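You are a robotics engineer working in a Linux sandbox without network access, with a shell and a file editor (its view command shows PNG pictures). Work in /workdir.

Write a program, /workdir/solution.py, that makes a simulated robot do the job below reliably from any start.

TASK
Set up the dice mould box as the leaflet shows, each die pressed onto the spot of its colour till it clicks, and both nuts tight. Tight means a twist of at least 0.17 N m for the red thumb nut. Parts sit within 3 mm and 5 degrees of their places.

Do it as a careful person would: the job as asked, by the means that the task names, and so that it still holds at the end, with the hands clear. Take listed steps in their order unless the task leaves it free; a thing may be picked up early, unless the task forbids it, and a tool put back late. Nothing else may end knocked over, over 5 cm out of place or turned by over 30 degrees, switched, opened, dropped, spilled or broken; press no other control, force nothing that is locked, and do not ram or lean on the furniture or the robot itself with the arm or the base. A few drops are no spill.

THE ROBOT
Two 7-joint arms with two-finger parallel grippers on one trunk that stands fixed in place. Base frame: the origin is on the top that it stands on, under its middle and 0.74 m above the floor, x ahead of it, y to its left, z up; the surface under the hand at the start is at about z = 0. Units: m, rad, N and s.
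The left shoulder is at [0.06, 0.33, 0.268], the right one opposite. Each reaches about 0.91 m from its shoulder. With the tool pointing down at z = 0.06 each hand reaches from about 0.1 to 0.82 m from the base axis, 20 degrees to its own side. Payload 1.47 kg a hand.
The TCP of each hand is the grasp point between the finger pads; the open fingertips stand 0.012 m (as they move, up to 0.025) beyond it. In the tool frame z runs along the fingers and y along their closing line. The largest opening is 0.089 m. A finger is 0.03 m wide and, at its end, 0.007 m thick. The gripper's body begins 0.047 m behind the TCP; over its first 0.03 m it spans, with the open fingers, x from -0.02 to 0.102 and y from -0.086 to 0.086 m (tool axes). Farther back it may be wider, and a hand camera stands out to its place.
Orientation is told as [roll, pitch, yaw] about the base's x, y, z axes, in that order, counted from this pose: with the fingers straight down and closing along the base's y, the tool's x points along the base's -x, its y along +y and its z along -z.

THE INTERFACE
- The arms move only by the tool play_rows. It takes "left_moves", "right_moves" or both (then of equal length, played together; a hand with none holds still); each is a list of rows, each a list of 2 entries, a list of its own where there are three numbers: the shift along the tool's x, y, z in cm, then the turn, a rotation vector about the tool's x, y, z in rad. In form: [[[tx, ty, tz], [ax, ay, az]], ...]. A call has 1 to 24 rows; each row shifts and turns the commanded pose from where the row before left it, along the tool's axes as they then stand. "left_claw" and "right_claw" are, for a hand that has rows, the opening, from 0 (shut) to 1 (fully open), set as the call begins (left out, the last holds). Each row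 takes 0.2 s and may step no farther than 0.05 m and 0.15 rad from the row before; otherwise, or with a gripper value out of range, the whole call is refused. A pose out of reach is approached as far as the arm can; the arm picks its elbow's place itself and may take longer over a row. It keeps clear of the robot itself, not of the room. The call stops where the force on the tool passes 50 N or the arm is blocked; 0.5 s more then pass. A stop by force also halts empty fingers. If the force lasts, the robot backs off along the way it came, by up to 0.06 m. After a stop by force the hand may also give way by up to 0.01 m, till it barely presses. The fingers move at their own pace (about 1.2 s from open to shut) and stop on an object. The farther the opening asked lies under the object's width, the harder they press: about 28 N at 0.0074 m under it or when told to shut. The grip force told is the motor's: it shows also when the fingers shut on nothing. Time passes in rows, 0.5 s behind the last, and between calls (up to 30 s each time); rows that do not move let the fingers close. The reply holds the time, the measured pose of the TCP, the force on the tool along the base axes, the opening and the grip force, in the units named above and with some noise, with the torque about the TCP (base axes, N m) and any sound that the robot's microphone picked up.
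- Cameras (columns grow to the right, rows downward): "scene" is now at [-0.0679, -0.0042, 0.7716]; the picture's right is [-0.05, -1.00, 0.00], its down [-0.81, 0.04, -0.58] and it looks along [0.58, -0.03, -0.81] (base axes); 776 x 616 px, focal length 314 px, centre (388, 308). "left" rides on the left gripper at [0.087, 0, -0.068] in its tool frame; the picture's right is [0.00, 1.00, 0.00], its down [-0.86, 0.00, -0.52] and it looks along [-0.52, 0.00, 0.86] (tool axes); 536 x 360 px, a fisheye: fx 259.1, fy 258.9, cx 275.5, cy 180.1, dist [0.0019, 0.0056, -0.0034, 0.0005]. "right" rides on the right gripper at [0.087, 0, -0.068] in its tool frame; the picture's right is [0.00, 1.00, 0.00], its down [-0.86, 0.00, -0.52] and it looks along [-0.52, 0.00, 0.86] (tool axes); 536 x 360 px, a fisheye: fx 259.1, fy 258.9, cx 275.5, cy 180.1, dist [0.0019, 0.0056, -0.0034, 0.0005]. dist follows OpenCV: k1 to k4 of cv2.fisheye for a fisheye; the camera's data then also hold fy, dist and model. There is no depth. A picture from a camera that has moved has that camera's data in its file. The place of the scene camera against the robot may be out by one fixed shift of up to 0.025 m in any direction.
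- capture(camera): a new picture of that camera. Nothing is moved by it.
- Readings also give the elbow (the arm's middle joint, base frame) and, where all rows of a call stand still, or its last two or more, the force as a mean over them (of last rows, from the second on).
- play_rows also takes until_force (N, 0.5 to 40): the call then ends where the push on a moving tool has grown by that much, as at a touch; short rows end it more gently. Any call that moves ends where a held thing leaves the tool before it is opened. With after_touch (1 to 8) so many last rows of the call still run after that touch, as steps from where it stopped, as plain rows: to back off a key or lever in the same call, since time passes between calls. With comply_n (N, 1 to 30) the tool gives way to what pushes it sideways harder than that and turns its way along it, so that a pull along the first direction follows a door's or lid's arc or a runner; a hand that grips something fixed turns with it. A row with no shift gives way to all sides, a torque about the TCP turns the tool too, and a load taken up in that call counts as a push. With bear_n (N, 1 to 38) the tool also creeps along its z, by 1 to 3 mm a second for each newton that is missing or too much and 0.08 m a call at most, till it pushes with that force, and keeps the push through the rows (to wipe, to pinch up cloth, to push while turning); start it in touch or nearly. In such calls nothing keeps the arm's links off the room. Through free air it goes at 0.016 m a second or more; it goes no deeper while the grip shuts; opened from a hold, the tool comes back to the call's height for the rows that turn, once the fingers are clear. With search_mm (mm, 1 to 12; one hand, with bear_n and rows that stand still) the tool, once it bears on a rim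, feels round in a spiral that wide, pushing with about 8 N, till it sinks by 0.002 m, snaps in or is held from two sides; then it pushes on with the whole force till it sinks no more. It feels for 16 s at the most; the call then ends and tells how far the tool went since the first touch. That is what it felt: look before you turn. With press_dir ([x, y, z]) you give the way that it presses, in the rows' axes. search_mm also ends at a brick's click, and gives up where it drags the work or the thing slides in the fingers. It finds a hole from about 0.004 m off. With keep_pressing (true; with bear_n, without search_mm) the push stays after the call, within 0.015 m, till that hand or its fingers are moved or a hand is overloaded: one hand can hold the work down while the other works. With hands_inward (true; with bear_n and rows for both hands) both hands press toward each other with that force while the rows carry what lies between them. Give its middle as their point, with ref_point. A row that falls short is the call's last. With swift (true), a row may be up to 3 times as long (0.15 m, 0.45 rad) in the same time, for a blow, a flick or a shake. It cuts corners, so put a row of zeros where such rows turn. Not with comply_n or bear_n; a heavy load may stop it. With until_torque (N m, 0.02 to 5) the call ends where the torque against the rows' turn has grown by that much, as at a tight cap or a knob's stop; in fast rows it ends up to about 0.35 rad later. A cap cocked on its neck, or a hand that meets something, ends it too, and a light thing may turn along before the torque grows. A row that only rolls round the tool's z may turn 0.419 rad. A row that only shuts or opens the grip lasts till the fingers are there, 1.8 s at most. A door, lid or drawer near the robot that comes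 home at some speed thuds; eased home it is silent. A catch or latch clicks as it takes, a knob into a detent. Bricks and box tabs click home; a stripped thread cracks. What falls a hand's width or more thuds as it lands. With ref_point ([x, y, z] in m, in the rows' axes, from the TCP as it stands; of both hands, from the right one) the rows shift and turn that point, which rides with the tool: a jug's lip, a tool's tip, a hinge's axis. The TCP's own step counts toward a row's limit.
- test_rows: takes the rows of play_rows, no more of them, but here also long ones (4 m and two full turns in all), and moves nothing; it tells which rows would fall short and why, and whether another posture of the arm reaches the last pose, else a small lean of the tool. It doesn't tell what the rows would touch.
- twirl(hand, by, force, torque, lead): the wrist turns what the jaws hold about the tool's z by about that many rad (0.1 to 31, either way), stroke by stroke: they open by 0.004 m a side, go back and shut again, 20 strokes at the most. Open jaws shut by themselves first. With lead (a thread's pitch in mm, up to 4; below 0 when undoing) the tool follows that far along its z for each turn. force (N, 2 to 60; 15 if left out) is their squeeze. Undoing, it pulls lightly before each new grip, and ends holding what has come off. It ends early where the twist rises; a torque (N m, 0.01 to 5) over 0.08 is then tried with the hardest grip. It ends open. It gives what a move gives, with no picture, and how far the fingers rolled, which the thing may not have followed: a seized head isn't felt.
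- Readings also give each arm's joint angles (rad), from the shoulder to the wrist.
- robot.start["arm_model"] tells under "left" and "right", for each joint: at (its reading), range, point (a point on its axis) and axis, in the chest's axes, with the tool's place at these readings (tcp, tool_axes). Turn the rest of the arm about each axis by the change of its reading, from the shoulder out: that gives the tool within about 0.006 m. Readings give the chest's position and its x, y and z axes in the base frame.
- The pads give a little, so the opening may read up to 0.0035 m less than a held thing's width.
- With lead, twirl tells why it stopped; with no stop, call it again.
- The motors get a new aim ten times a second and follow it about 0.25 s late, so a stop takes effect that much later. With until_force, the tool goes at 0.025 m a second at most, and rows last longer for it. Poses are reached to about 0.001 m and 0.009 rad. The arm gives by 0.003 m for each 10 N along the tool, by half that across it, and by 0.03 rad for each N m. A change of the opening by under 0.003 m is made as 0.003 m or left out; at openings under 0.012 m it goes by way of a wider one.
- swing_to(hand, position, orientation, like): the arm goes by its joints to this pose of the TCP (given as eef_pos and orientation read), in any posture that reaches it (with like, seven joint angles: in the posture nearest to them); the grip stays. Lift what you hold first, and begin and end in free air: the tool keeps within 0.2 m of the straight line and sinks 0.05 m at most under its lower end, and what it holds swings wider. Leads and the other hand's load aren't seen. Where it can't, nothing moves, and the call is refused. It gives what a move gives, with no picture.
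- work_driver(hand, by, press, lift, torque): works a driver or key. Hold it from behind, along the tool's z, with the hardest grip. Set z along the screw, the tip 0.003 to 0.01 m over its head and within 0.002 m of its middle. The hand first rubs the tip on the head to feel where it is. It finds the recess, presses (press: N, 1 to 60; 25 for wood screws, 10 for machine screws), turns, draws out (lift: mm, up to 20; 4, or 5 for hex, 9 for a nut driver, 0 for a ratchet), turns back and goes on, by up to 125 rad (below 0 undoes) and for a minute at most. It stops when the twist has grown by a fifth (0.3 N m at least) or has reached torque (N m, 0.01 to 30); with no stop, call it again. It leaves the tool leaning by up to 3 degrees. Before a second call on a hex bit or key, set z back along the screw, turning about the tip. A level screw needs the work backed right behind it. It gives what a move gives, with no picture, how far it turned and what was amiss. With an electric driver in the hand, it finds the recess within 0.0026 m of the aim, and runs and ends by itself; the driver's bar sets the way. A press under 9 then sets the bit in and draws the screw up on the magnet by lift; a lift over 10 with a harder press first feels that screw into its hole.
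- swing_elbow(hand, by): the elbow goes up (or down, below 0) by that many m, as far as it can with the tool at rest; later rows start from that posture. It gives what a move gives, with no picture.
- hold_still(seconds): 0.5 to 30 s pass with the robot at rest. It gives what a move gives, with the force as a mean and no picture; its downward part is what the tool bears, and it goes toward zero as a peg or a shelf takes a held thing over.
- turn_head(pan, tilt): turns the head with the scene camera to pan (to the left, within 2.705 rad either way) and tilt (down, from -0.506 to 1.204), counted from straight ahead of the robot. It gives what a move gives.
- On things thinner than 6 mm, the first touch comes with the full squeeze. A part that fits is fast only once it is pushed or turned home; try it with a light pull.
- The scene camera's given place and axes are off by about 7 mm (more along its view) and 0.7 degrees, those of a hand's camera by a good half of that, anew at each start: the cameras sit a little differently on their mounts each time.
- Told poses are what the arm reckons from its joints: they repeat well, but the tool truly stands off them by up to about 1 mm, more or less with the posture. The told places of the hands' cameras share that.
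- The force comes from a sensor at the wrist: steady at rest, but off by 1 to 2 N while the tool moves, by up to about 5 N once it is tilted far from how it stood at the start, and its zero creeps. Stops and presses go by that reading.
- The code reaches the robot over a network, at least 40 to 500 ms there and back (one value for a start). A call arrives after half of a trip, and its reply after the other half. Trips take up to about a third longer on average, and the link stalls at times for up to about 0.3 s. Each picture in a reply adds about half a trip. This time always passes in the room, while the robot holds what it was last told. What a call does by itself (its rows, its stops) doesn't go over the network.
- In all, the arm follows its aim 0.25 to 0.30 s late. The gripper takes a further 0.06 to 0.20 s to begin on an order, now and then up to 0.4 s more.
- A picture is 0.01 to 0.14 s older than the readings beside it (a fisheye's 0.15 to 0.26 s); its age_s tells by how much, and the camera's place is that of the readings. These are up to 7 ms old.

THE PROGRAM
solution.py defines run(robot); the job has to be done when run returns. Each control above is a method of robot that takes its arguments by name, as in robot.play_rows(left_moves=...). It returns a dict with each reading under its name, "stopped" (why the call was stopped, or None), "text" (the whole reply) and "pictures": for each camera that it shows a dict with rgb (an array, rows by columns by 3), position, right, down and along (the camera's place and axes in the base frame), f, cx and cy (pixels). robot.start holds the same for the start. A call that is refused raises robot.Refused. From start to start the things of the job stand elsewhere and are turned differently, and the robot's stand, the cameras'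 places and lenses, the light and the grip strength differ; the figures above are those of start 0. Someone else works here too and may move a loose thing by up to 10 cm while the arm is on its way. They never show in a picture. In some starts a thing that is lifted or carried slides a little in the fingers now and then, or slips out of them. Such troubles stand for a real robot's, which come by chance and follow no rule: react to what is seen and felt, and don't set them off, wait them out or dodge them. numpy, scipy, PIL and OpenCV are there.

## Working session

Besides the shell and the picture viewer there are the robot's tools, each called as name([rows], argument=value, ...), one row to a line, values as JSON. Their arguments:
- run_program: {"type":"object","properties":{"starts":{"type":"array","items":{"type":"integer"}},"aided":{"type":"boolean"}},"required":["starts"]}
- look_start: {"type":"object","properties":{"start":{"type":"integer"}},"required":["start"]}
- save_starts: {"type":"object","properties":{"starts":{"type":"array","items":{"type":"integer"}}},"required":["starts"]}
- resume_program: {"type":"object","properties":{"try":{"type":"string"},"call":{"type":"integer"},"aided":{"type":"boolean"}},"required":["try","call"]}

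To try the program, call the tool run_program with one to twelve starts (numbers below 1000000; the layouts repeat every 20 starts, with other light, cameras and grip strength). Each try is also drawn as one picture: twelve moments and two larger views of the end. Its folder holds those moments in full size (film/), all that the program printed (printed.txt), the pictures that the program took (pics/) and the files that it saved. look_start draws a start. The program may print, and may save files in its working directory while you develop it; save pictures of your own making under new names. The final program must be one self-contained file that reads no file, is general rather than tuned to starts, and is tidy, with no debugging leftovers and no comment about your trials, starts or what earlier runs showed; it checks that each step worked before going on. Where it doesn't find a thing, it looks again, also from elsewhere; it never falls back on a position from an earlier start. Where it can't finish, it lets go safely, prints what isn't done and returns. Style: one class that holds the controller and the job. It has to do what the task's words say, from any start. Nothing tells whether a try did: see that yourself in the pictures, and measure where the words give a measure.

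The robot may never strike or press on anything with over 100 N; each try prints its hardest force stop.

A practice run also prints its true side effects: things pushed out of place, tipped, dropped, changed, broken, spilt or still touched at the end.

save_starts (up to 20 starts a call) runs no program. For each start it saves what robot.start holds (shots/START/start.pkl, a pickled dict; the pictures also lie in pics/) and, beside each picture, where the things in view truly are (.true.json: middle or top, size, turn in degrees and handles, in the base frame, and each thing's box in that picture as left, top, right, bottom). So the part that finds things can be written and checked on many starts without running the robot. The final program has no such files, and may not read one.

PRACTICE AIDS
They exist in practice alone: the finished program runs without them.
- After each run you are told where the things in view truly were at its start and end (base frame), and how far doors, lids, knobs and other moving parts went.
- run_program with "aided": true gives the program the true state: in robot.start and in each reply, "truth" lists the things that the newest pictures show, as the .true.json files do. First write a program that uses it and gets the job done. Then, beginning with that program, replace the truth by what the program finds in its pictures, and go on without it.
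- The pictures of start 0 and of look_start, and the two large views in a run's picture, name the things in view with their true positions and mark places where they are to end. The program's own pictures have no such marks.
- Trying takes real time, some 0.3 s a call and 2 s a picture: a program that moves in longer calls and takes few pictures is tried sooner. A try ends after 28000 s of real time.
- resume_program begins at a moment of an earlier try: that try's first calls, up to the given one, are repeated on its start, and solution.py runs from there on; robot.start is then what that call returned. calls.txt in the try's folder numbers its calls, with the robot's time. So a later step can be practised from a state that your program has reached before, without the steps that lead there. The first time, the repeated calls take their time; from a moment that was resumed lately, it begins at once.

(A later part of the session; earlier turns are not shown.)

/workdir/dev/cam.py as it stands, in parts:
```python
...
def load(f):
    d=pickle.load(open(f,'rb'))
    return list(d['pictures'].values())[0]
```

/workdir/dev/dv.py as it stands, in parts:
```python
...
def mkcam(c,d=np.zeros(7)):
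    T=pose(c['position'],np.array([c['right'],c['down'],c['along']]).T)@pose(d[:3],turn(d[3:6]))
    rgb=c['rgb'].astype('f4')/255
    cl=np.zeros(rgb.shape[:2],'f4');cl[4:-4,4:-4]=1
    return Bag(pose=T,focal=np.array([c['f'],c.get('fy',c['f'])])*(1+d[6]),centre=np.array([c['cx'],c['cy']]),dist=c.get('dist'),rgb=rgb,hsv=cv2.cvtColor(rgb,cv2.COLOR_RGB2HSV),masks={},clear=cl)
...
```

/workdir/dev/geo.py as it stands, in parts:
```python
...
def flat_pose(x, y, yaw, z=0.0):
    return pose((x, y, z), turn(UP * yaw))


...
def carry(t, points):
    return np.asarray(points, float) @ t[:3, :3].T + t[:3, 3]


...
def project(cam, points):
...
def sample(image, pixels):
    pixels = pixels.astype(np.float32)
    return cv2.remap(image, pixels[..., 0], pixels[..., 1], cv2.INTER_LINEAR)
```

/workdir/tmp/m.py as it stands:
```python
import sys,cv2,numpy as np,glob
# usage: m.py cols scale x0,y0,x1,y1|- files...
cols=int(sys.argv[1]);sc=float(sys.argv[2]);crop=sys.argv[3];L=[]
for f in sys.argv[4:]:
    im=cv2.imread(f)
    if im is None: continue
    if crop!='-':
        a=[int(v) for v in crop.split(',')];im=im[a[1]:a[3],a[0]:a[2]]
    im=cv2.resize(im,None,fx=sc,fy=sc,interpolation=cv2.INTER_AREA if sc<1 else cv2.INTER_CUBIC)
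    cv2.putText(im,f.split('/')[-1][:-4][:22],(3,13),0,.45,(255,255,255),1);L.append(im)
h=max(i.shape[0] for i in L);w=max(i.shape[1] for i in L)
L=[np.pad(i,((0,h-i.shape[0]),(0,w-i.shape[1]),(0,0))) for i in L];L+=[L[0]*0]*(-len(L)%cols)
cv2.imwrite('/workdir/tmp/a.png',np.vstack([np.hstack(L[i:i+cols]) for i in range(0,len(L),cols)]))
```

run_program(starts=[0,2,3,5,7,11,14,16,18,19])

```text
start 0: the program ran to its end; ended at 33 s after 24 calls; force stops 0; side effects: none; picture: runs/014_start0/film.png
truly, at the start (base frame, m): mould base middle [0.526, 0.01, 0.044], turned -150.0 degrees; grooved post middle [0.364, 0.166, 0.029], turned 78.0 degrees; grooved post middle [0.596, 0.255, 0.029], turned -12.0 degrees; grooved post middle [0.338, 0.214, 0.029], turned 29.0 degrees; grooved post middle [0.541, 0.184, 0.029], turned -93.0 degrees; long acrylic wall middle [0.433, 0.275, 0.03], turned 89.0 degrees; long acrylic wall middle [0.489, 0.274, 0.03], turned 89.0 degrees; short acrylic wall middle [0.436, 0.41, 0.03], turned 89.0 degrees; short acrylic wall middle [0.492, 0.409, 0.03], turned 89.0 degrees; clamp frame middle [0.435, -0.3, 0.005], turned 88.0 degrees; red four-sided die middle [0.336, -0.128, 0.006], turned 6.0 degrees; orange six-sided die middle [0.613, -0.339, 0.01], turned -174.0 degrees; yellow eight-sided die middle [0.528, -0.232, 0.009], turned 177.0 degrees; green ten-sided die middle [0.664, -0.368, 0.01], turned -130.0 degrees; pink percentile die middle [0.552, -0.325, 0.01], turned -15.0 degrees; blue twelve-sided die middle [0.566, -0.173, 0.01], turned 177.0 degrees
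truly, at the end (base frame, m): mould base middle [0.526, 0.01, 0.044], turned -150.0 degrees; grooved post middle [0.364, 0.166, 0.029], turned 78.0 degrees; grooved post middle [0.596, 0.255, 0.029], turned -12.0 degrees; grooved post middle [0.338, 0.214, 0.029], turned 29.0 degrees; grooved post middle [0.541, 0.184, 0.029], turned -93.0 degrees; long acrylic wall middle [0.433, 0.275, 0.03], turned 89.0 degrees; long acrylic wall middle [0.489, 0.274, 0.03], turned 89.0 degrees; short acrylic wall middle [0.436, 0.41, 0.03], turned 89.0 degrees; short acrylic wall middle [0.492, 0.409, 0.03], turned 89.0 degrees; clamp frame middle [0.435, -0.3, 0.005], turned 88.0 degrees; red four-sided die middle [0.336, -0.128, 0.006], turned 6.0 degrees; orange six-sided die middle [0.613, -0.339, 0.01], turned -174.0 degrees; yellow eight-sided die middle [0.528, -0.232, 0.009], turned 177.0 degrees; green ten-sided die middle [0.664, -0.368, 0.01], turned -130.0 degrees; pink percentile die middle [0.552, -0.325, 0.01], turned -15.0 degrees; blue twelve-sided die middle [0.566, -0.173, 0.01], turned 177.0 degrees
left (0.42, 18, 0.32, 20) 0.17
left (0.5, -15, 0.32, 0) 0.46
left (0.44, -30, 0.32, 20) 0.56
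left (0.3, -45, 0.33, 0) 0.63
left (0.32, 40, 0.33, 0) 0.18
right (0.42, 18, 0.32, 20) 0.16
right (0.5, -15, 0.32, 0) 0.45
right (0.44, -30, 0.32, 20) 0.57
right (0.3, -45, 0.33, 0) 0.63
right (0.32, 40, 0.33, 0) 0.18

start 2: the program ran to its end; ended at 33 s after 24 calls; force stops 0; side effects: none; picture: runs/014_start2/film.png
truly, at the start (base frame, m): mould base middle [0.496, -0.063, 0.044], turned 91.0 degrees; grooved post middle [0.56, -0.264, 0.029], turned -177.0 degrees; grooved post middle [0.601, 0.204, 0.029], turned 7.0 degrees; grooved post middle [0.328, 0.24, 0.029], turned -8.0 degrees; grooved post middle [0.615, -0.003, 0.029], turned 78.0 degrees; long acrylic wall middle [0.445, 0.194, 0.03], turned 89.0 degrees; long acrylic wall middle [0.501, 0.193, 0.03], turned 89.0 degrees; short acrylic wall middle [0.447, 0.329, 0.03], turned 89.0 degrees; short acrylic wall middle [0.503, 0.328, 0.03], turned 89.0 degrees; clamp frame middle [0.415, -0.357, 0.005], turned 88.0 degrees; red four-sided die middle [0.571, -0.438, 0.006], turned 96.0 degrees; orange six-sided die middle [0.619, -0.527, 0.01], turned 57.0 degrees; yellow eight-sided die middle [0.638, -0.12, 0.009], turned -31.0 degrees; green ten-sided die middle [0.628, 0.059, 0.01], turned 57.0 degrees; pink percentile die middle [0.513, -0.255, 0.01], turned -54.0 degrees; blue twelve-sided die middle [0.613, -0.299, 0.01], turned -118.0 degrees
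truly, at the end (base frame, m): mould base middle [0.496, -0.063, 0.044], turned 91.0 degrees; grooved post middle [0.56, -0.264, 0.029], turned -177.0 degrees; grooved post middle [0.601, 0.204, 0.029], turned 7.0 degrees; grooved post middle [0.328, 0.24, 0.029], turned -8.0 degrees; grooved post middle [0.615, -0.003, 0.029], turned 78.0 degrees; long acrylic wall middle [0.445, 0.194, 0.03], turned 89.0 degrees; long acrylic wall middle [0.501, 0.193, 0.03], turned 89.0 degrees; short acrylic wall middle [0.447, 0.329, 0.03], turned 89.0 degrees; short acrylic wall middle [0.503, 0.328, 0.03], turned 89.0 degrees; clamp frame middle [0.415, -0.357, 0.005], turned 88.0 degrees; red four-sided die middle [0.571, -0.438, 0.006], turned 96.0 degrees; orange six-sided die middle [0.619, -0.527, 0.01], turned 57.0 degrees; yellow eight-sided die middle [0.638, -0.12, 0.009], turned -31.0 degrees; green ten-sided die middle [0.628, 0.059, 0.01], turned 57.0 degrees; pink percentile die middle [0.513, -0.255, 0.01], turned -54.0 degrees; blue twelve-sided die middle [0.613, -0.299, 0.01], turned -118.0 degrees
left (0.42, 18, 0.32, 20) 0.16
left (0.5, -15, 0.32, 0) 0.45
left (0.44, -30, 0.32, 20) 0.56
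left (0.3, -45, 0.33, 0) 0.65
left (0.32, 40, 0.33, 0) 0.18
right (0.42, 18, 0.32, 20) 0.16
right (0.5, -15, 0.32, 0) 0.45
right (0.44, -30, 0.32, 20) 0.56
right (0.3, -45, 0.33, 0) 0.63
right (0.32, 40, 0.33, 0) 0.18

start 3: the program ran to its end; ended at 37 s after 24 calls; force stops 0; side effects: none; picture: runs/014_start3/film.png
truly, at the start (base frame, m): mould base middle [0.486, -0.077, 0.044], turned 85.0 degrees; grooved post middle [0.365, 0.032, 0.029], turned -40.0 degrees; grooved post middle [0.364, -0.053, 0.029], turned 11.0 degrees; grooved post middle [0.606, -0.006, 0.029], turned 159.0 degrees; grooved post middle [0.569, 0.129, 0.029], turned 178.0 degrees; long acrylic wall middle [0.459, 0.151, 0.03], turned 89.0 degrees; long acrylic wall middle [0.515, 0.15, 0.03], turned 89.0 degrees; short acrylic wall middle [0.461, 0.286, 0.03], turned 89.0 degrees; short acrylic wall middle [0.517, 0.285, 0.03], turned 89.0 degrees; clamp frame middle [0.512, -0.508, 0.005], turned 95.0 degrees; red four-sided die middle [0.642, -0.075, 0.006], turned 56.0 degrees; orange six-sided die middle [0.599, -0.185, 0.01], turned -90.0 degrees; yellow eight-sided die middle [0.604, -0.275, 0.009], turned 160.0 degrees; green ten-sided die middle [0.342, -0.145, 0.01], turned 75.0 degrees; pink percentile die middle [0.467, -0.284, 0.01], turned -59.0 degrees; blue twelve-sided die middle [0.31, -0.286, 0.01], turned -113.0 degrees
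truly, at the end (base frame, m): mould base middle [0.486, -0.077, 0.044], turned 85.0 degrees; grooved post middle [0.365, 0.032, 0.029], turned -40.0 degrees; grooved post middle [0.364, -0.053, 0.029], turned 11.0 degrees; grooved post middle [0.606, -0.006, 0.029], turned 159.0 degrees; grooved post middle [0.569, 0.129, 0.029], turned 178.0 degrees; long acrylic wall middle [0.459, 0.151, 0.03], turned 89.0 degrees; long acrylic wall middle [0.515, 0.15, 0.03], turned 89.0 degrees; short acrylic wall middle [0.461, 0.286, 0.03], turned 89.0 degrees; short acrylic wall middle [0.517, 0.285, 0.03], turned 89.0 degrees; clamp frame middle [0.512, -0.508, 0.005], turned 95.0 degrees; red four-sided die middle [0.642, -0.075, 0.006], turned 56.0 degrees; orange six-sided die middle [0.599, -0.185, 0.01], turned -90.0 degrees; yellow eight-sided die middle [0.604, -0.275, 0.009], turned 160.0 degrees; green ten-sided die middle [0.342, -0.145, 0.01], turned 75.0 degrees; pink percentile die middle [0.467, -0.284, 0.01], turned -59.0 degrees; blue twelve-sided die middle [0.31, -0.286, 0.01], turned -113.0 degrees
left (0.42, 18, 0.32, 20) 0.17
left (0.5, -15, 0.32, 0) 0.46
left (0.44, -30, 0.32, 20) 0.56
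left (0.3, -45, 0.33, 0) 0.63
left (0.32, 40, 0.33, 0) 0.18
right (0.42, 18, 0.32, 20) 0.16
right (0.5, -15, 0.32, 0) 0.45
right (0.44, -30, 0.32, 20) 0.56
right (0.3, -45, 0.33, 0) 0.63
right (0.32, 40, 0.33, 0) 0.19

start 5: the program ran to its end; ended at 37 s after 24 calls; force stops 0; side effects: none; picture: runs/014_start5/film.png
truly, at the start (base frame, m): mould base middle [0.528, -0.033, 0.044], turned -15.0 degrees; grooved post middle [0.358, 0.024, 0.029], turned -33.0 degrees; grooved post middle [0.431, 0.348, 0.029], turned -70.0 degrees; grooved post middle [0.63, 0.317, 0.029], turned 59.0 degrees; grooved post middle [0.428, 0.169, 0.029], turned -105.0 degrees; long acrylic wall middle [0.515, 0.191, 0.03], turned 90.0 degrees; long acrylic wall middle [0.571, 0.191, 0.03], turned 90.0 degrees; short acrylic wall middle [0.515, 0.326, 0.03], turned 90.0 degrees; short acrylic wall middle [0.571, 0.326, 0.03], turned 90.0 degrees; clamp frame middle [0.326, -0.319, 0.005], turned 11.0 degrees; red four-sided die middle [0.421, -0.168, 0.006], turned 4.0 degrees; orange six-sided die middle [0.53, -0.245, 0.01], turned 35.0 degrees; yellow eight-sided die middle [0.339, -0.118, 0.009], turned -33.0 degrees; green ten-sided die middle [0.633, -0.28, 0.01], turned -176.0 degrees; pink percentile die middle [0.495, -0.17, 0.01], turned -95.0 degrees; blue twelve-sided die middle [0.629, -0.436, 0.01], turned -83.0 degrees
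truly, at the end (base frame, m): mould base middle [0.528, -0.033, 0.044], turned -15.0 degrees; grooved post middle [0.358, 0.024, 0.029], turned -33.0 degrees; grooved post middle [0.431, 0.348, 0.029], turned -70.0 degrees; grooved post middle [0.63, 0.317, 0.029], turned 59.0 degrees; grooved post middle [0.428, 0.169, 0.029], turned -105.0 degrees; long acrylic wall middle [0.515, 0.191, 0.03], turned 90.0 degrees; long acrylic wall middle [0.571, 0.191, 0.03], turned 90.0 degrees; short acrylic wall middle [0.515, 0.326, 0.03], turned 90.0 degrees; short acrylic wall middle [0.571, 0.326, 0.03], turned 90.0 degrees; clamp frame middle [0.326, -0.319, 0.005], turned 11.0 degrees; red four-sided die middle [0.421, -0.168, 0.006], turned 4.0 degrees; orange six-sided die middle [0.53, -0.245, 0.01], turned 35.0 degrees; yellow eight-sided die middle [0.339, -0.118, 0.009], turned -33.0 degrees; green ten-sided die middle [0.633, -0.28, 0.01], turned -176.0 degrees; pink percentile die middle [0.495, -0.17, 0.01], turned -95.0 degrees; blue twelve-sided die middle [0.629, -0.436, 0.01], turned -83.0 degrees
left (0.42, 18, 0.32, 20) 0.16
left (0.5, -15, 0.32, 0) 0.44
left (0.44, -30, 0.32, 20) 0.55
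left (0.3, -45, 0.33, 0) 0.65
left (0.32, 40, 0.33, 0) 0.18
right (0.42, 18, 0.32, 20) 0.16
right (0.5, -15, 0.32, 0) 0.45
right (0.44, -30, 0.32, 20) 0.55
right (0.3, -45, 0.33, 0) 0.65
right (0.32, 40, 0.33, 0) 0.18

start 7: the program ran to its end; ended at 35 s after 24 calls; force stops 0; side effects: none; picture: runs/014_start7/film.png
truly, at the start (base frame, m): mould base middle [0.48, 0.001, 0.044], turned 95.0 degrees; grooved post middle [0.629, 0.385, 0.029], turned 26.0 degrees; grooved post middle [0.345, 0.398, 0.029], turned 124.0 degrees; grooved post middle [0.323, 0.156, 0.029], turned -86.0 degrees; grooved post middle [0.392, 0.276, 0.029], turned -61.0 degrees; long acrylic wall middle [0.473, 0.244, 0.03], turned 95.0 degrees; long acrylic wall middle [0.529, 0.248, 0.03], turned 95.0 degrees; short acrylic wall middle [0.462, 0.378, 0.03], turned 95.0 degrees; short acrylic wall middle [0.518, 0.383, 0.03], turned 95.0 degrees; clamp frame middle [0.5, -0.386, 0.005], turned -169.0 degrees; red four-sided die middle [0.419, -0.239, 0.006], turned -17.0 degrees; orange six-sided die middle [0.333, -0.166, 0.01], turned 34.0 degrees; yellow eight-sided die middle [0.479, -0.161, 0.009], turned 82.0 degrees; green ten-sided die middle [0.592, -0.172, 0.01], turned 69.0 degrees; pink percentile die middle [0.617, -0.006, 0.01], turned -75.0 degrees; blue twelve-sided die middle [0.62, -0.091, 0.01], turned 102.0 degrees
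truly, at the end (base frame, m): mould base middle [0.48, 0.001, 0.044], turned 95.0 degrees; grooved post middle [0.629, 0.385, 0.029], turned 26.0 degrees; grooved post middle [0.345, 0.398, 0.029], turned 124.0 degrees; grooved post middle [0.323, 0.156, 0.029], turned -86.0 degrees; grooved post middle [0.392, 0.276, 0.029], turned -61.0 degrees; long acrylic wall middle [0.473, 0.244, 0.03], turned 95.0 degrees; long acrylic wall middle [0.529, 0.248, 0.03], turned 95.0 degrees; short acrylic wall middle [0.462, 0.378, 0.03], turned 95.0 degrees; short acrylic wall middle [0.518, 0.383, 0.03], turned 95.0 degrees; clamp frame middle [0.5, -0.386, 0.005], turned -169.0 degrees; red four-sided die middle [0.419, -0.239, 0.006], turned -17.0 degrees; orange six-sided die middle [0.333, -0.166, 0.01], turned 34.0 degrees; yellow eight-sided die middle [0.479, -0.161, 0.009], turned 82.0 degrees; green ten-sided die middle [0.592, -0.172, 0.01], turned 69.0 degrees; pink percentile die middle [0.617, -0.006, 0.01], turned -75.0 degrees; blue twelve-sided die middle [0.62, -0.091, 0.01], turned 102.0 degrees
left (0.42, 18, 0.32, 20) 0.16
left (0.5, -15, 0.32, 0) 0.45
left (0.44, -30, 0.32, 20) 0.56
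left (0.3, -45, 0.33, 0) 0.65
left (0.32, 40, 0.33, 0) 0.19
right (0.42, 18, 0.32, 20) 0.17
right (0.5, -15, 0.32, 0) 0.45
right (0.44, -30, 0.32, 20) 0.56
right (0.3, -45, 0.33, 0) 0.65
right (0.32, 40, 0.33, 0) 0.19

start 11: the program ran to its end; ended at 33 s after 24 calls; force stops 0; side effects: none; picture: runs/014_start11/film.png
truly, at the start (base frame, m): mould base middle [0.552, -0.134, 0.044], turned -35.0 degrees; grooved post middle [0.353, 0.013, 0.029], turned 111.0 degrees; grooved post middle [0.361, 0.072, 0.029], turned 137.0 degrees; grooved post middle [0.542, 0.366, 0.029], turned 22.0 degrees; grooved post middle [0.572, 0.262, 0.029], turned 5.0 degrees; long acrylic wall middle [0.452, 0.15, 0.03], turned 90.0 degrees; long acrylic wall middle [0.508, 0.15, 0.03], turned 90.0 degrees; short acrylic wall middle [0.452, 0.285, 0.03], turned 90.0 degrees; short acrylic wall middle [0.508, 0.285, 0.03], turned 90.0 degrees; clamp frame middle [0.43, -0.39, 0.005], turned 90.0 degrees; red four-sided die middle [0.366, -0.15, 0.006], turned -11.0 degrees; orange six-sided die middle [0.62, -0.49, 0.01], turned -74.0 degrees; yellow eight-sided die middle [0.609, -0.33, 0.009], turned -127.0 degrees; green ten-sided die middle [0.459, -0.557, 0.01], turned -41.0 degrees; pink percentile die middle [0.248, -0.319, 0.01], turned -79.0 degrees; blue twelve-sided die middle [0.327, -0.231, 0.01], turned 129.0 degrees
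truly, at the end (base frame, m): mould base middle [0.552, -0.134, 0.044], turned -35.0 degrees; grooved post middle [0.353, 0.013, 0.029], turned 111.0 degrees; grooved post middle [0.361, 0.072, 0.029], turned 137.0 degrees; grooved post middle [0.542, 0.366, 0.029], turned 22.0 degrees; grooved post middle [0.572, 0.262, 0.029], turned 5.0 degrees; long acrylic wall middle [0.452, 0.15, 0.03], turned 90.0 degrees; long acrylic wall middle [0.508, 0.15, 0.03], turned 90.0 degrees; short acrylic wall middle [0.452, 0.285, 0.03], turned 90.0 degrees; short acrylic wall middle [0.508, 0.285, 0.03], turned 90.0 degrees; clamp frame middle [0.43, -0.39, 0.005], turned 90.0 degrees; red four-sided die middle [0.366, -0.15, 0.006], turned -11.0 degrees; orange six-sided die middle [0.62, -0.49, 0.01], turned -74.0 degrees; yellow eight-sided die middle [0.609, -0.33, 0.009], turned -127.0 degrees; green ten-sided die middle [0.459, -0.557, 0.01], turned -41.0 degrees; pink percentile die middle [0.248, -0.319, 0.01], turned -79.0 degrees; blue twelve-sided die middle [0.327, -0.231, 0.01], turned 129.0 degrees
left (0.42, 18, 0.32, 20) 0.18
left (0.5, -15, 0.32, 0) 0.47
left (0.44, -30, 0.32, 20) 0.53
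left (0.3, -45, 0.33, 0) 0.63
left (0.32, 40, 0.33, 0) 0.18
right (0.42, 18, 0.32, 20) 0.16
right (0.5, -15, 0.32, 0) 0.45
right (0.44, -30, 0.32, 20) 0.56
right (0.3, -45, 0.33, 0) 0.65
right (0.32, 40, 0.33, 0) 0.18

start 14: the program ran to its end; ended at 40 s after 24 calls; force stops 0; side effects: none; picture: runs/014_start14/film.png
truly, at the start (base frame, m): mould base middle [0.495, 0.087, 0.044], turned -120.0 degrees; grooved post middle [0.649, 0.404, 0.029], turned -160.0 degrees; grooved post middle [0.394, 0.272, 0.029], turned 149.0 degrees; grooved post middle [0.609, 0.261, 0.029], turned 52.0 degrees; grooved post middle [0.338, 0.36, 0.029], turned 179.0 degrees; long acrylic wall middle [0.452, 0.35, 0.03], turned 90.0 degrees; long acrylic wall middle [0.508, 0.35, 0.03], turned 90.0 degrees; short acrylic wall middle [0.452, 0.485, 0.03], turned 90.0 degrees; short acrylic wall middle [0.508, 0.485, 0.03], turned 90.0 degrees; clamp frame middle [0.43, -0.19, 0.005], turned 90.0 degrees; red four-sided die middle [0.548, -0.368, 0.006], turned -43.0 degrees; orange six-sided die middle [0.653, -0.024, 0.01], turned 10.0 degrees; yellow eight-sided die middle [0.54, -0.099, 0.009], turned 29.0 degrees; green ten-sided die middle [0.621, -0.203, 0.01], turned 172.0 degrees; pink percentile die middle [0.646, 0.061, 0.01], turned 107.0 degrees; blue twelve-sided die middle [0.348, -0.129, 0.01], turned -179.0 degrees
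truly, at the end (base frame, m): mould base middle [0.495, 0.087, 0.044], turned -120.0 degrees; grooved post middle [0.649, 0.404, 0.029], turned -160.0 degrees; grooved post middle [0.394, 0.272, 0.029], turned 149.0 degrees; grooved post middle [0.609, 0.261, 0.029], turned 52.0 degrees; grooved post middle [0.338, 0.36, 0.029], turned 179.0 degrees; long acrylic wall middle [0.452, 0.35, 0.03], turned 90.0 degrees; long acrylic wall middle [0.508, 0.35, 0.03], turned 90.0 degrees; short acrylic wall middle [0.452, 0.485, 0.03], turned 90.0 degrees; short acrylic wall middle [0.508, 0.485, 0.03], turned 90.0 degrees; clamp frame middle [0.43, -0.19, 0.005], turned 90.0 degrees; red four-sided die middle [0.548, -0.368, 0.006], turned -43.0 degrees; orange six-sided die middle [0.653, -0.024, 0.01], turned 10.0 degrees; yellow eight-sided die middle [0.54, -0.099, 0.009], turned 29.0 degrees; green ten-sided die middle [0.621, -0.203, 0.01], turned 172.0 degrees; pink percentile die middle [0.646, 0.061, 0.01], turned 107.0 degrees; blue twelve-sided die middle [0.348, -0.129, 0.01], turned -179.0 degrees
left (0.42, 18, 0.32, 20) 0.16
left (0.5, -15, 0.32, 0) 0.44
left (0.44, -30, 0.32, 20) 0.55
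left (0.3, -45, 0.33, 0) 0.65
left (0.32, 40, 0.33, 0) 0.19
right (0.42, 18, 0.32, 20) 0.16
right (0.5, -15, 0.32, 0) 0.45
right (0.44, -30, 0.32, 20) 0.56
right (0.3, -45, 0.33, 0) 0.63
right (0.32, 40, 0.33, 0) 0.18

start 16: the program ran to its end; ended at 36 s after 24 calls; force stops 0; side effects: none; picture: runs/014_start16/film.png
truly, at the start (base frame, m): mould base middle [0.529, -0.044, 0.044], turned -7.0 degrees; grooved post middle [0.404, 0.154, 0.029], turned -103.0 degrees; grooved post middle [0.322, 0.041, 0.029], turned 42.0 degrees; grooved post middle [0.579, 0.312, 0.029], turned 15.0 degrees; grooved post middle [0.362, 0.307, 0.029], turned 31.0 degrees; long acrylic wall middle [0.452, 0.2, 0.03], turned 90.0 degrees; long acrylic wall middle [0.508, 0.2, 0.03], turned 90.0 degrees; short acrylic wall middle [0.452, 0.335, 0.03], turned 90.0 degrees; short acrylic wall middle [0.508, 0.335, 0.03], turned 90.0 degrees; clamp frame middle [0.45, -0.273, 0.005], turned 96.0 degrees; red four-sided die middle [0.479, -0.434, 0.006], turned 179.0 degrees; orange six-sided die middle [0.603, -0.352, 0.01], turned 54.0 degrees; yellow eight-sided die middle [0.658, -0.377, 0.009], turned -165.0 degrees; green ten-sided die middle [0.582, -0.169, 0.01], turned -7.0 degrees; pink percentile die middle [0.614, -0.489, 0.01], turned 144.0 degrees; blue twelve-sided die middle [0.335, -0.107, 0.01], turned 118.0 degrees
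truly, at the end (base frame, m): mould base middle [0.529, -0.044, 0.044], turned -7.0 degrees; grooved post middle [0.404, 0.154, 0.029], turned -103.0 degrees; grooved post middle [0.322, 0.041, 0.029], turned 42.0 degrees; grooved post middle [0.579, 0.312, 0.029], turned 15.0 degrees; grooved post middle [0.362, 0.307, 0.029], turned 31.0 degrees; long acrylic wall middle [0.452, 0.2, 0.03], turned 90.0 degrees; long acrylic wall middle [0.508, 0.2, 0.03], turned 90.0 degrees; short acrylic wall middle [0.452, 0.335, 0.03], turned 90.0 degrees; short acrylic wall middle [0.508, 0.335, 0.03], turned 90.0 degrees; clamp frame middle [0.45, -0.273, 0.005], turned 96.0 degrees; red four-sided die middle [0.479, -0.434, 0.006], turned 179.0 degrees; orange six-sided die middle [0.603, -0.352, 0.01], turned 54.0 degrees; yellow eight-sided die middle [0.658, -0.377, 0.009], turned -165.0 degrees; green ten-sided die middle [0.582, -0.169, 0.01], turned -7.0 degrees; pink percentile die middle [0.614, -0.489, 0.01], turned 144.0 degrees; blue twelve-sided die middle [0.335, -0.107, 0.01], turned 118.0 degrees
left (0.42, 18, 0.32, 20) 0.15
left (0.5, -15, 0.32, 0) 0.47
left (0.44, -30, 0.32, 20) 0.53
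left (0.3, -45, 0.33, 0) 0.64
left (0.32, 40, 0.33, 0) 0.19
right (0.42, 18, 0.32, 20) 0.16
right (0.5, -15, 0.32, 0) 0.45
right (0.44, -30, 0.32, 20) 0.56
right (0.3, -45, 0.33, 0) 0.63
right (0.32, 40, 0.33, 0) 0.18

start 18: the program ran to its end; ended at 34 s after 24 calls; force stops 0; side effects: none; picture: runs/014_start18/film.png
truly, at the start (base frame, m): mould base middle [0.479, 0.205, 0.044], turned 157.0 degrees; grooved post middle [0.331, -0.017, 0.029], turned 85.0 degrees; grooved post middle [0.806, 0.388, 0.029], turned -164.0 degrees; grooved post middle [0.757, 0.396, 0.029], turned -40.0 degrees; grooved post middle [0.582, 0.602, 0.029], turned 45.0 degrees; long acrylic wall middle [0.602, 0.449, 0.03], turned 38.0 degrees; long acrylic wall middle [0.637, 0.405, 0.03], turned 38.0 degrees; short acrylic wall middle [0.708, 0.533, 0.03], turned 38.0 degrees; short acrylic wall middle [0.743, 0.489, 0.03], turned 38.0 degrees; clamp frame middle [0.231, 0.076, 0.005], turned 34.0 degrees; red four-sided die middle [0.149, -0.117, 0.006], turned -109.0 degrees; orange six-sided die middle [0.39, 0.376, 0.01], turned -96.0 degrees; yellow eight-sided die middle [0.292, -0.09, 0.009], turned 91.0 degrees; green ten-sided die middle [0.104, 0.233, 0.01], turned -145.0 degrees; pink percentile die middle [0.041, 0.166, 0.01], turned 110.0 degrees; blue twelve-sided die middle [0.132, -0.229, 0.01], turned 102.0 degrees
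truly, at the end (base frame, m): mould base middle [0.479, 0.205, 0.044], turned 157.0 degrees; grooved post middle [0.331, -0.017, 0.029], turned 85.0 degrees; grooved post middle [0.806, 0.388, 0.029], turned -164.0 degrees; grooved post middle [0.757, 0.396, 0.029], turned -40.0 degrees; grooved post middle [0.582, 0.602, 0.029], turned 45.0 degrees; long acrylic wall middle [0.602, 0.449, 0.03], turned 38.0 degrees; long acrylic wall middle [0.637, 0.405, 0.03], turned 38.0 degrees; short acrylic wall middle [0.708, 0.533, 0.03], turned 38.0 degrees; short acrylic wall middle [0.743, 0.489, 0.03], turned 38.0 degrees; clamp frame middle [0.231, 0.076, 0.005], turned 34.0 degrees; red four-sided die middle [0.149, -0.117, 0.006], turned -109.0 degrees; orange six-sided die middle [0.39, 0.376, 0.01], turned -96.0 degrees; yellow eight-sided die middle [0.292, -0.09, 0.009], turned 91.0 degrees; green ten-sided die middle [0.104, 0.233, 0.01], turned -145.0 degrees; pink percentile die middle [0.041, 0.166, 0.01], turned 110.0 degrees; blue twelve-sided die middle [0.132, -0.229, 0.01], turned 102.0 degrees
left (0.42, 18, 0.32, 20) 0.16
left (0.5, -15, 0.32, 0) 0.45
left (0.44, -30, 0.32, 20) 0.56
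left (0.3, -45, 0.33, 0) 0.65
left (0.32, 40, 0.33, 0) 0.19
right (0.42, 18, 0.32, 20) 0.17
right (0.5, -15, 0.32, 0) 0.46
right (0.44, -30, 0.32, 20) 0.56
right (0.3, -45, 0.33, 0) 0.63
right (0.32, 40, 0.33, 0) 0.18

start 19: the program ran to its end; ended at 37 s after 24 calls; force stops 0; side effects: none; picture: runs/014_start19/film.png
truly, at the start (base frame, m): mould base middle [0.531, -0.145, 0.044], turned -178.0 degrees; grooved post middle [0.612, 0.114, 0.029], turned -118.0 degrees; grooved post middle [0.477, 0.424, 0.029], turned 149.0 degrees; grooved post middle [0.622, 0.168, 0.029], turned -90.0 degrees; grooved post middle [0.611, 0.268, 0.029], turned 25.0 degrees; long acrylic wall middle [0.376, 0.154, 0.03], turned 68.0 degrees; long acrylic wall middle [0.428, 0.133, 0.03], turned 68.0 degrees; short acrylic wall middle [0.427, 0.279, 0.03], turned 68.0 degrees; short acrylic wall middle [0.479, 0.258, 0.03], turned 68.0 degrees; clamp frame middle [0.291, -0.336, 0.005], turned -17.0 degrees; red four-sided die middle [0.436, 0.006, 0.006], turned -143.0 degrees; orange six-sided die middle [0.541, -0.256, 0.01], turned 67.0 degrees; yellow eight-sided die middle [0.423, -0.045, 0.009], turned -62.0 degrees; green ten-sided die middle [0.554, -0.392, 0.01], turned 41.0 degrees; pink percentile die middle [0.554, 0.055, 0.01], turned -116.0 degrees; blue twelve-sided die middle [0.623, -0.374, 0.01], turned 61.0 degrees
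truly, at the end (base frame, m): mould base middle [0.531, -0.145, 0.044], turned -178.0 degrees; grooved post middle [0.612, 0.114, 0.029], turned -118.0 degrees; grooved post middle [0.477, 0.424, 0.029], turned 149.0 degrees; grooved post middle [0.622, 0.168, 0.029], turned -90.0 degrees; grooved post middle [0.611, 0.268, 0.029], turned 25.0 degrees; long acrylic wall middle [0.376, 0.154, 0.03], turned 68.0 degrees; long acrylic wall middle [0.428, 0.133, 0.03], turned 68.0 degrees; short acrylic wall middle [0.427, 0.279, 0.03], turned 68.0 degrees; short acrylic wall middle [0.479, 0.258, 0.03], turned 68.0 degrees; clamp frame middle [0.291, -0.336, 0.005], turned -17.0 degrees; red four-sided die middle [0.436, 0.006, 0.006], turned -143.0 degrees; orange six-sided die middle [0.541, -0.256, 0.01], turned 67.0 degrees; yellow eight-sided die middle [0.423, -0.045, 0.009], turned -62.0 degrees; green ten-sided die middle [0.554, -0.392, 0.01], turned 41.0 degrees; pink percentile die middle [0.554, 0.055, 0.01], turned -116.0 degrees; blue twelve-sided die middle [0.623, -0.374, 0.01], turned 61.0 degrees
left (0.42, 18, 0.32, 20) 0.16
left (0.5, -15, 0.32, 0) 0.45
left (0.44, -30, 0.32, 20) 0.56
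left (0.3, -45, 0.33, 0) 0.65
left (0.32, 40, 0.33, 0) 0.19
right (0.42, 18, 0.32, 20) 0.16
right (0.5, -15, 0.32, 0) 0.45
right (0.44, -30, 0.32, 20) 0.56
right (0.3, -45, 0.33, 0) 0.63
right (0.32, 40, 0.33, 0) 0.18
```

```bash
cd /workdir; cat runs/014_start18/printed.txt; python tmp/m.py 3 1 - $(ls runs/014_start3/pics/*left.png | tail -5) $(ls runs/014_start3/pics/*right.png | tail -4)
```

```text
left (0.42, 18, 0.32, 20) 0.16
left (0.5, -15, 0.32, 0) 0.45
left (0.44, -30, 0.32, 20) 0.56
left (0.3, -45, 0.33, 0) 0.65
left (0.32, 40, 0.33, 0) 0.19
right (0.42, 18, 0.32, 20) 0.17
right (0.5, -15, 0.32, 0) 0.46
right (0.44, -30, 0.32, 20) 0.56
right (0.3, -45, 0.33, 0) 0.63
right (0.32, 40, 0.33, 0) 0.18
```

```bash
cd /workdir; ls runs | tail -12; ls runs/014_start3; ls -la tmp/a.png
```

```text
013_start2
013_start3
014_start0
014_start11
014_start14
014_start16
014_start18
014_start19
014_start2
014_start3
014_start5
014_start7
calls.txt
film
film.png
pics
printed.txt
solution.py
views.pkl
-rw-r--r-- 1 agent agent 2484513 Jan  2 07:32 tmp/a.png
```

View /workdir/tmp/a.png

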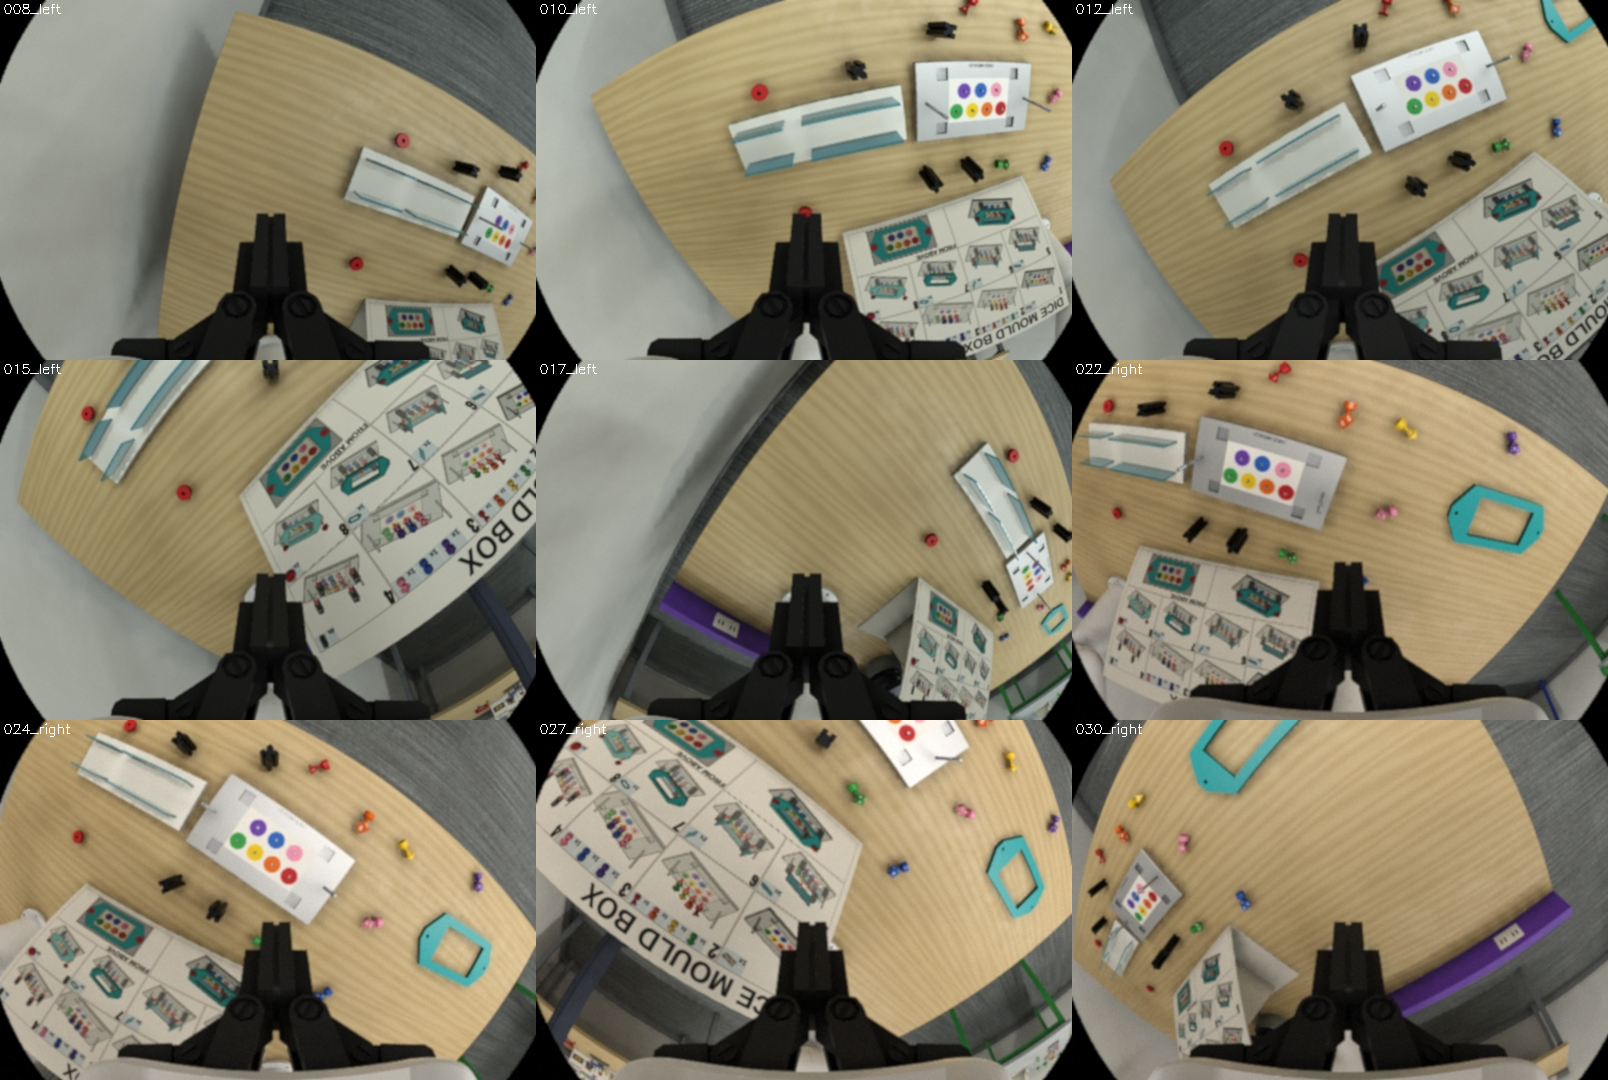

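```bash
cd /workdir; export OMP_NUM_THREADS=1 OPENBLAS_NUM_THREADS=1
cat > tmp/t4.py <<'E'
exec(open('dev/dv.py').read());exec(open('dev/parts.py').read());exec(open('dev/ctl.py').read())
import json
for st in [0,2,3,5,7,11,14,16,18,19]:
    V=pickle.load(open(f'runs/014_start{st}/views.pkl','rb'))
    b=[t for t in json.load(open(f'shots/{st}/pics/000_scene.true.json'))['things'] if t['name']=='mould base'][0]
    B=flat_pose(*b['centre'][:2],np.radians(b['yaw']))
    for i in (2,7):
        c=mkcam(V[i][1]);h,s,v=np.moveaxis(c.hsv,-1,0)
        m=(h>20)&(h<65)&(s>.17)&(s<.6)&(v>.3);t=np.median(c.rgb[m],0)
        P=carry(B,[[-56,-20,14],[56,-20,14],[0,0,14],[-50,-25,14],[50,-25,14]]*np.array(1e-3));w=np.median(sample(c.rgb,project(c,P)[None])[0],0)
        P=carry(B,[[-100,30,14],[100,30,14],[100,-30,14],[-100,-30,14],[0,50,14]]*np.array(1e-3));p=np.median(sample(c.rgb,project(c,P)[None])[0],0)
        print(st,V[i][0][0],'table',(t/t[1]).round(2),t[1].round(2),'h %.0f s %.2f (%.2f-%.2f)'%(np.median(h[m]),np.median(s[m]),*np.percentile(s[m],[10,95])),'sheet',(w/w[1]).round(2),w[1].round(2),'plate',(p/p[1]).round(2),p[1].round(2))
E
python tmp/t4.py
```

```text
0 l table [1.14 1.   0.75] 0.51 h 39 s 0.34 (0.29-0.40) sheet [1.01 1.   0.99] 0.78 plate [0.98 1.   1.01] 0.75
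0 r table [1.11 1.   0.77] 0.62 h 40 s 0.30 (0.26-0.37) sheet [0.99 1.   1.  ] 0.87 plate [0.97 1.   1.03] 0.74
2 l table [1.09 1.   0.73] 0.48 h 45 s 0.33 (0.27-0.37) sheet [0.97 1.   0.98] 0.75 plate [0.95 1.   1.01] 0.74
2 r table [1.12 1.   0.75] 0.58 h 41 s 0.33 (0.28-0.39) sheet [0.99 1.   0.96] 0.9 plate [0.98 1.   1.01] 0.77
3 l table [1.1  1.   0.72] 0.54 h 44 s 0.34 (0.29-0.39) sheet [0.98 1.   0.97] 0.86 plate [0.96 1.   0.99] 0.81
3 r table [1.15 1.   0.73] 0.62 h 38 s 0.37 (0.32-0.43) sheet [1.04 1.   0.96] 0.89 plate [1.01 1.   0.97] 0.79
5 l table [1.14 1.   0.7 ] 0.58 h 40 s 0.38 (0.33-0.43) sheet [1.02 1.   0.97] 0.88 plate [1.01 1.   0.98] 0.92
5 r table [1.14 1.   0.72] 0.58 h 41 s 0.37 (0.31-0.44) sheet [1.01 1.   0.93] 0.84 plate [1.   1.   0.95] 0.76
7 l table [1.12 1.   0.75] 0.63 h 40 s 0.33 (0.28-0.39) sheet [1.   1.   0.98] 0.96 plate [0.98 1.   1.01] 0.87
7 r table [1.12 1.   0.76] 0.67 h 41 s 0.32 (0.27-0.38) sheet [1.   1.   0.98] 0.96 plate [0.97 1.   1.  ] 0.78
11 l table [1.17 1.   0.75] 0.51 h 36 s 0.35 (0.30-0.41) sheet [1.06 1.   1.01] 0.8 plate [1.01 1.   1.02] 0.74
11 r table [1.11 1.   0.77] 0.56 h 40 s 0.31 (0.26-0.37) sheet [0.99 1.   1.  ] 0.85 plate [0.97 1.   1.03] 0.85
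14 l table [1.17 1.   0.71] 0.62 h 37 s 0.40 (0.20-0.46) sheet [1.05 1.   0.93] 0.92 plate [1.03 1.   0.96] 0.87
14 r table [1.11 1.   0.72] 0.59 h 42 s 0.36 (0.31-0.42) sheet [1.2  1.   0.95] 0.67 plate [0.98 1.   0.95] 0.65
16 l table [1.12 1.   0.77] 0.51 h 40 s 0.30 (0.25-0.36) sheet [0.99 1.   1.02] 0.81 plate [0.97 1.   1.03] 0.82
16 r table [1.09 1.   0.8 ] 0.54 h 41 s 0.26 (0.21-0.32) sheet [0.97 1.   1.03] 0.79 plate [0.95 1.   1.06] 0.72
18 l table [1.1  1.   0.76] 0.56 h 43 s 0.31 (0.26-0.36) sheet [0.97 1.   0.98] 0.82 plate [0.96 1.   1.03] 0.67
18 r table [1.13 1.   0.74] 0.6 h 40 s 0.34 (0.30-0.38) sheet [1.02 1.   0.97] 0.87 plate [1.   1.   0.99] 0.67
19 l table [1.08 1.   0.77] 0.56 h 43 s 0.28 (0.24-0.34) sheet [0.97 1.   1.  ] 0.84 plate [0.95 1.   1.03] 0.77
19 r table [1.09 1.   0.78] 0.67 h 44 s 0.28 (0.23-0.34) sheet [0.98 1.   0.99] 0.98 plate [0.96 1.   1.02] 0.96
```

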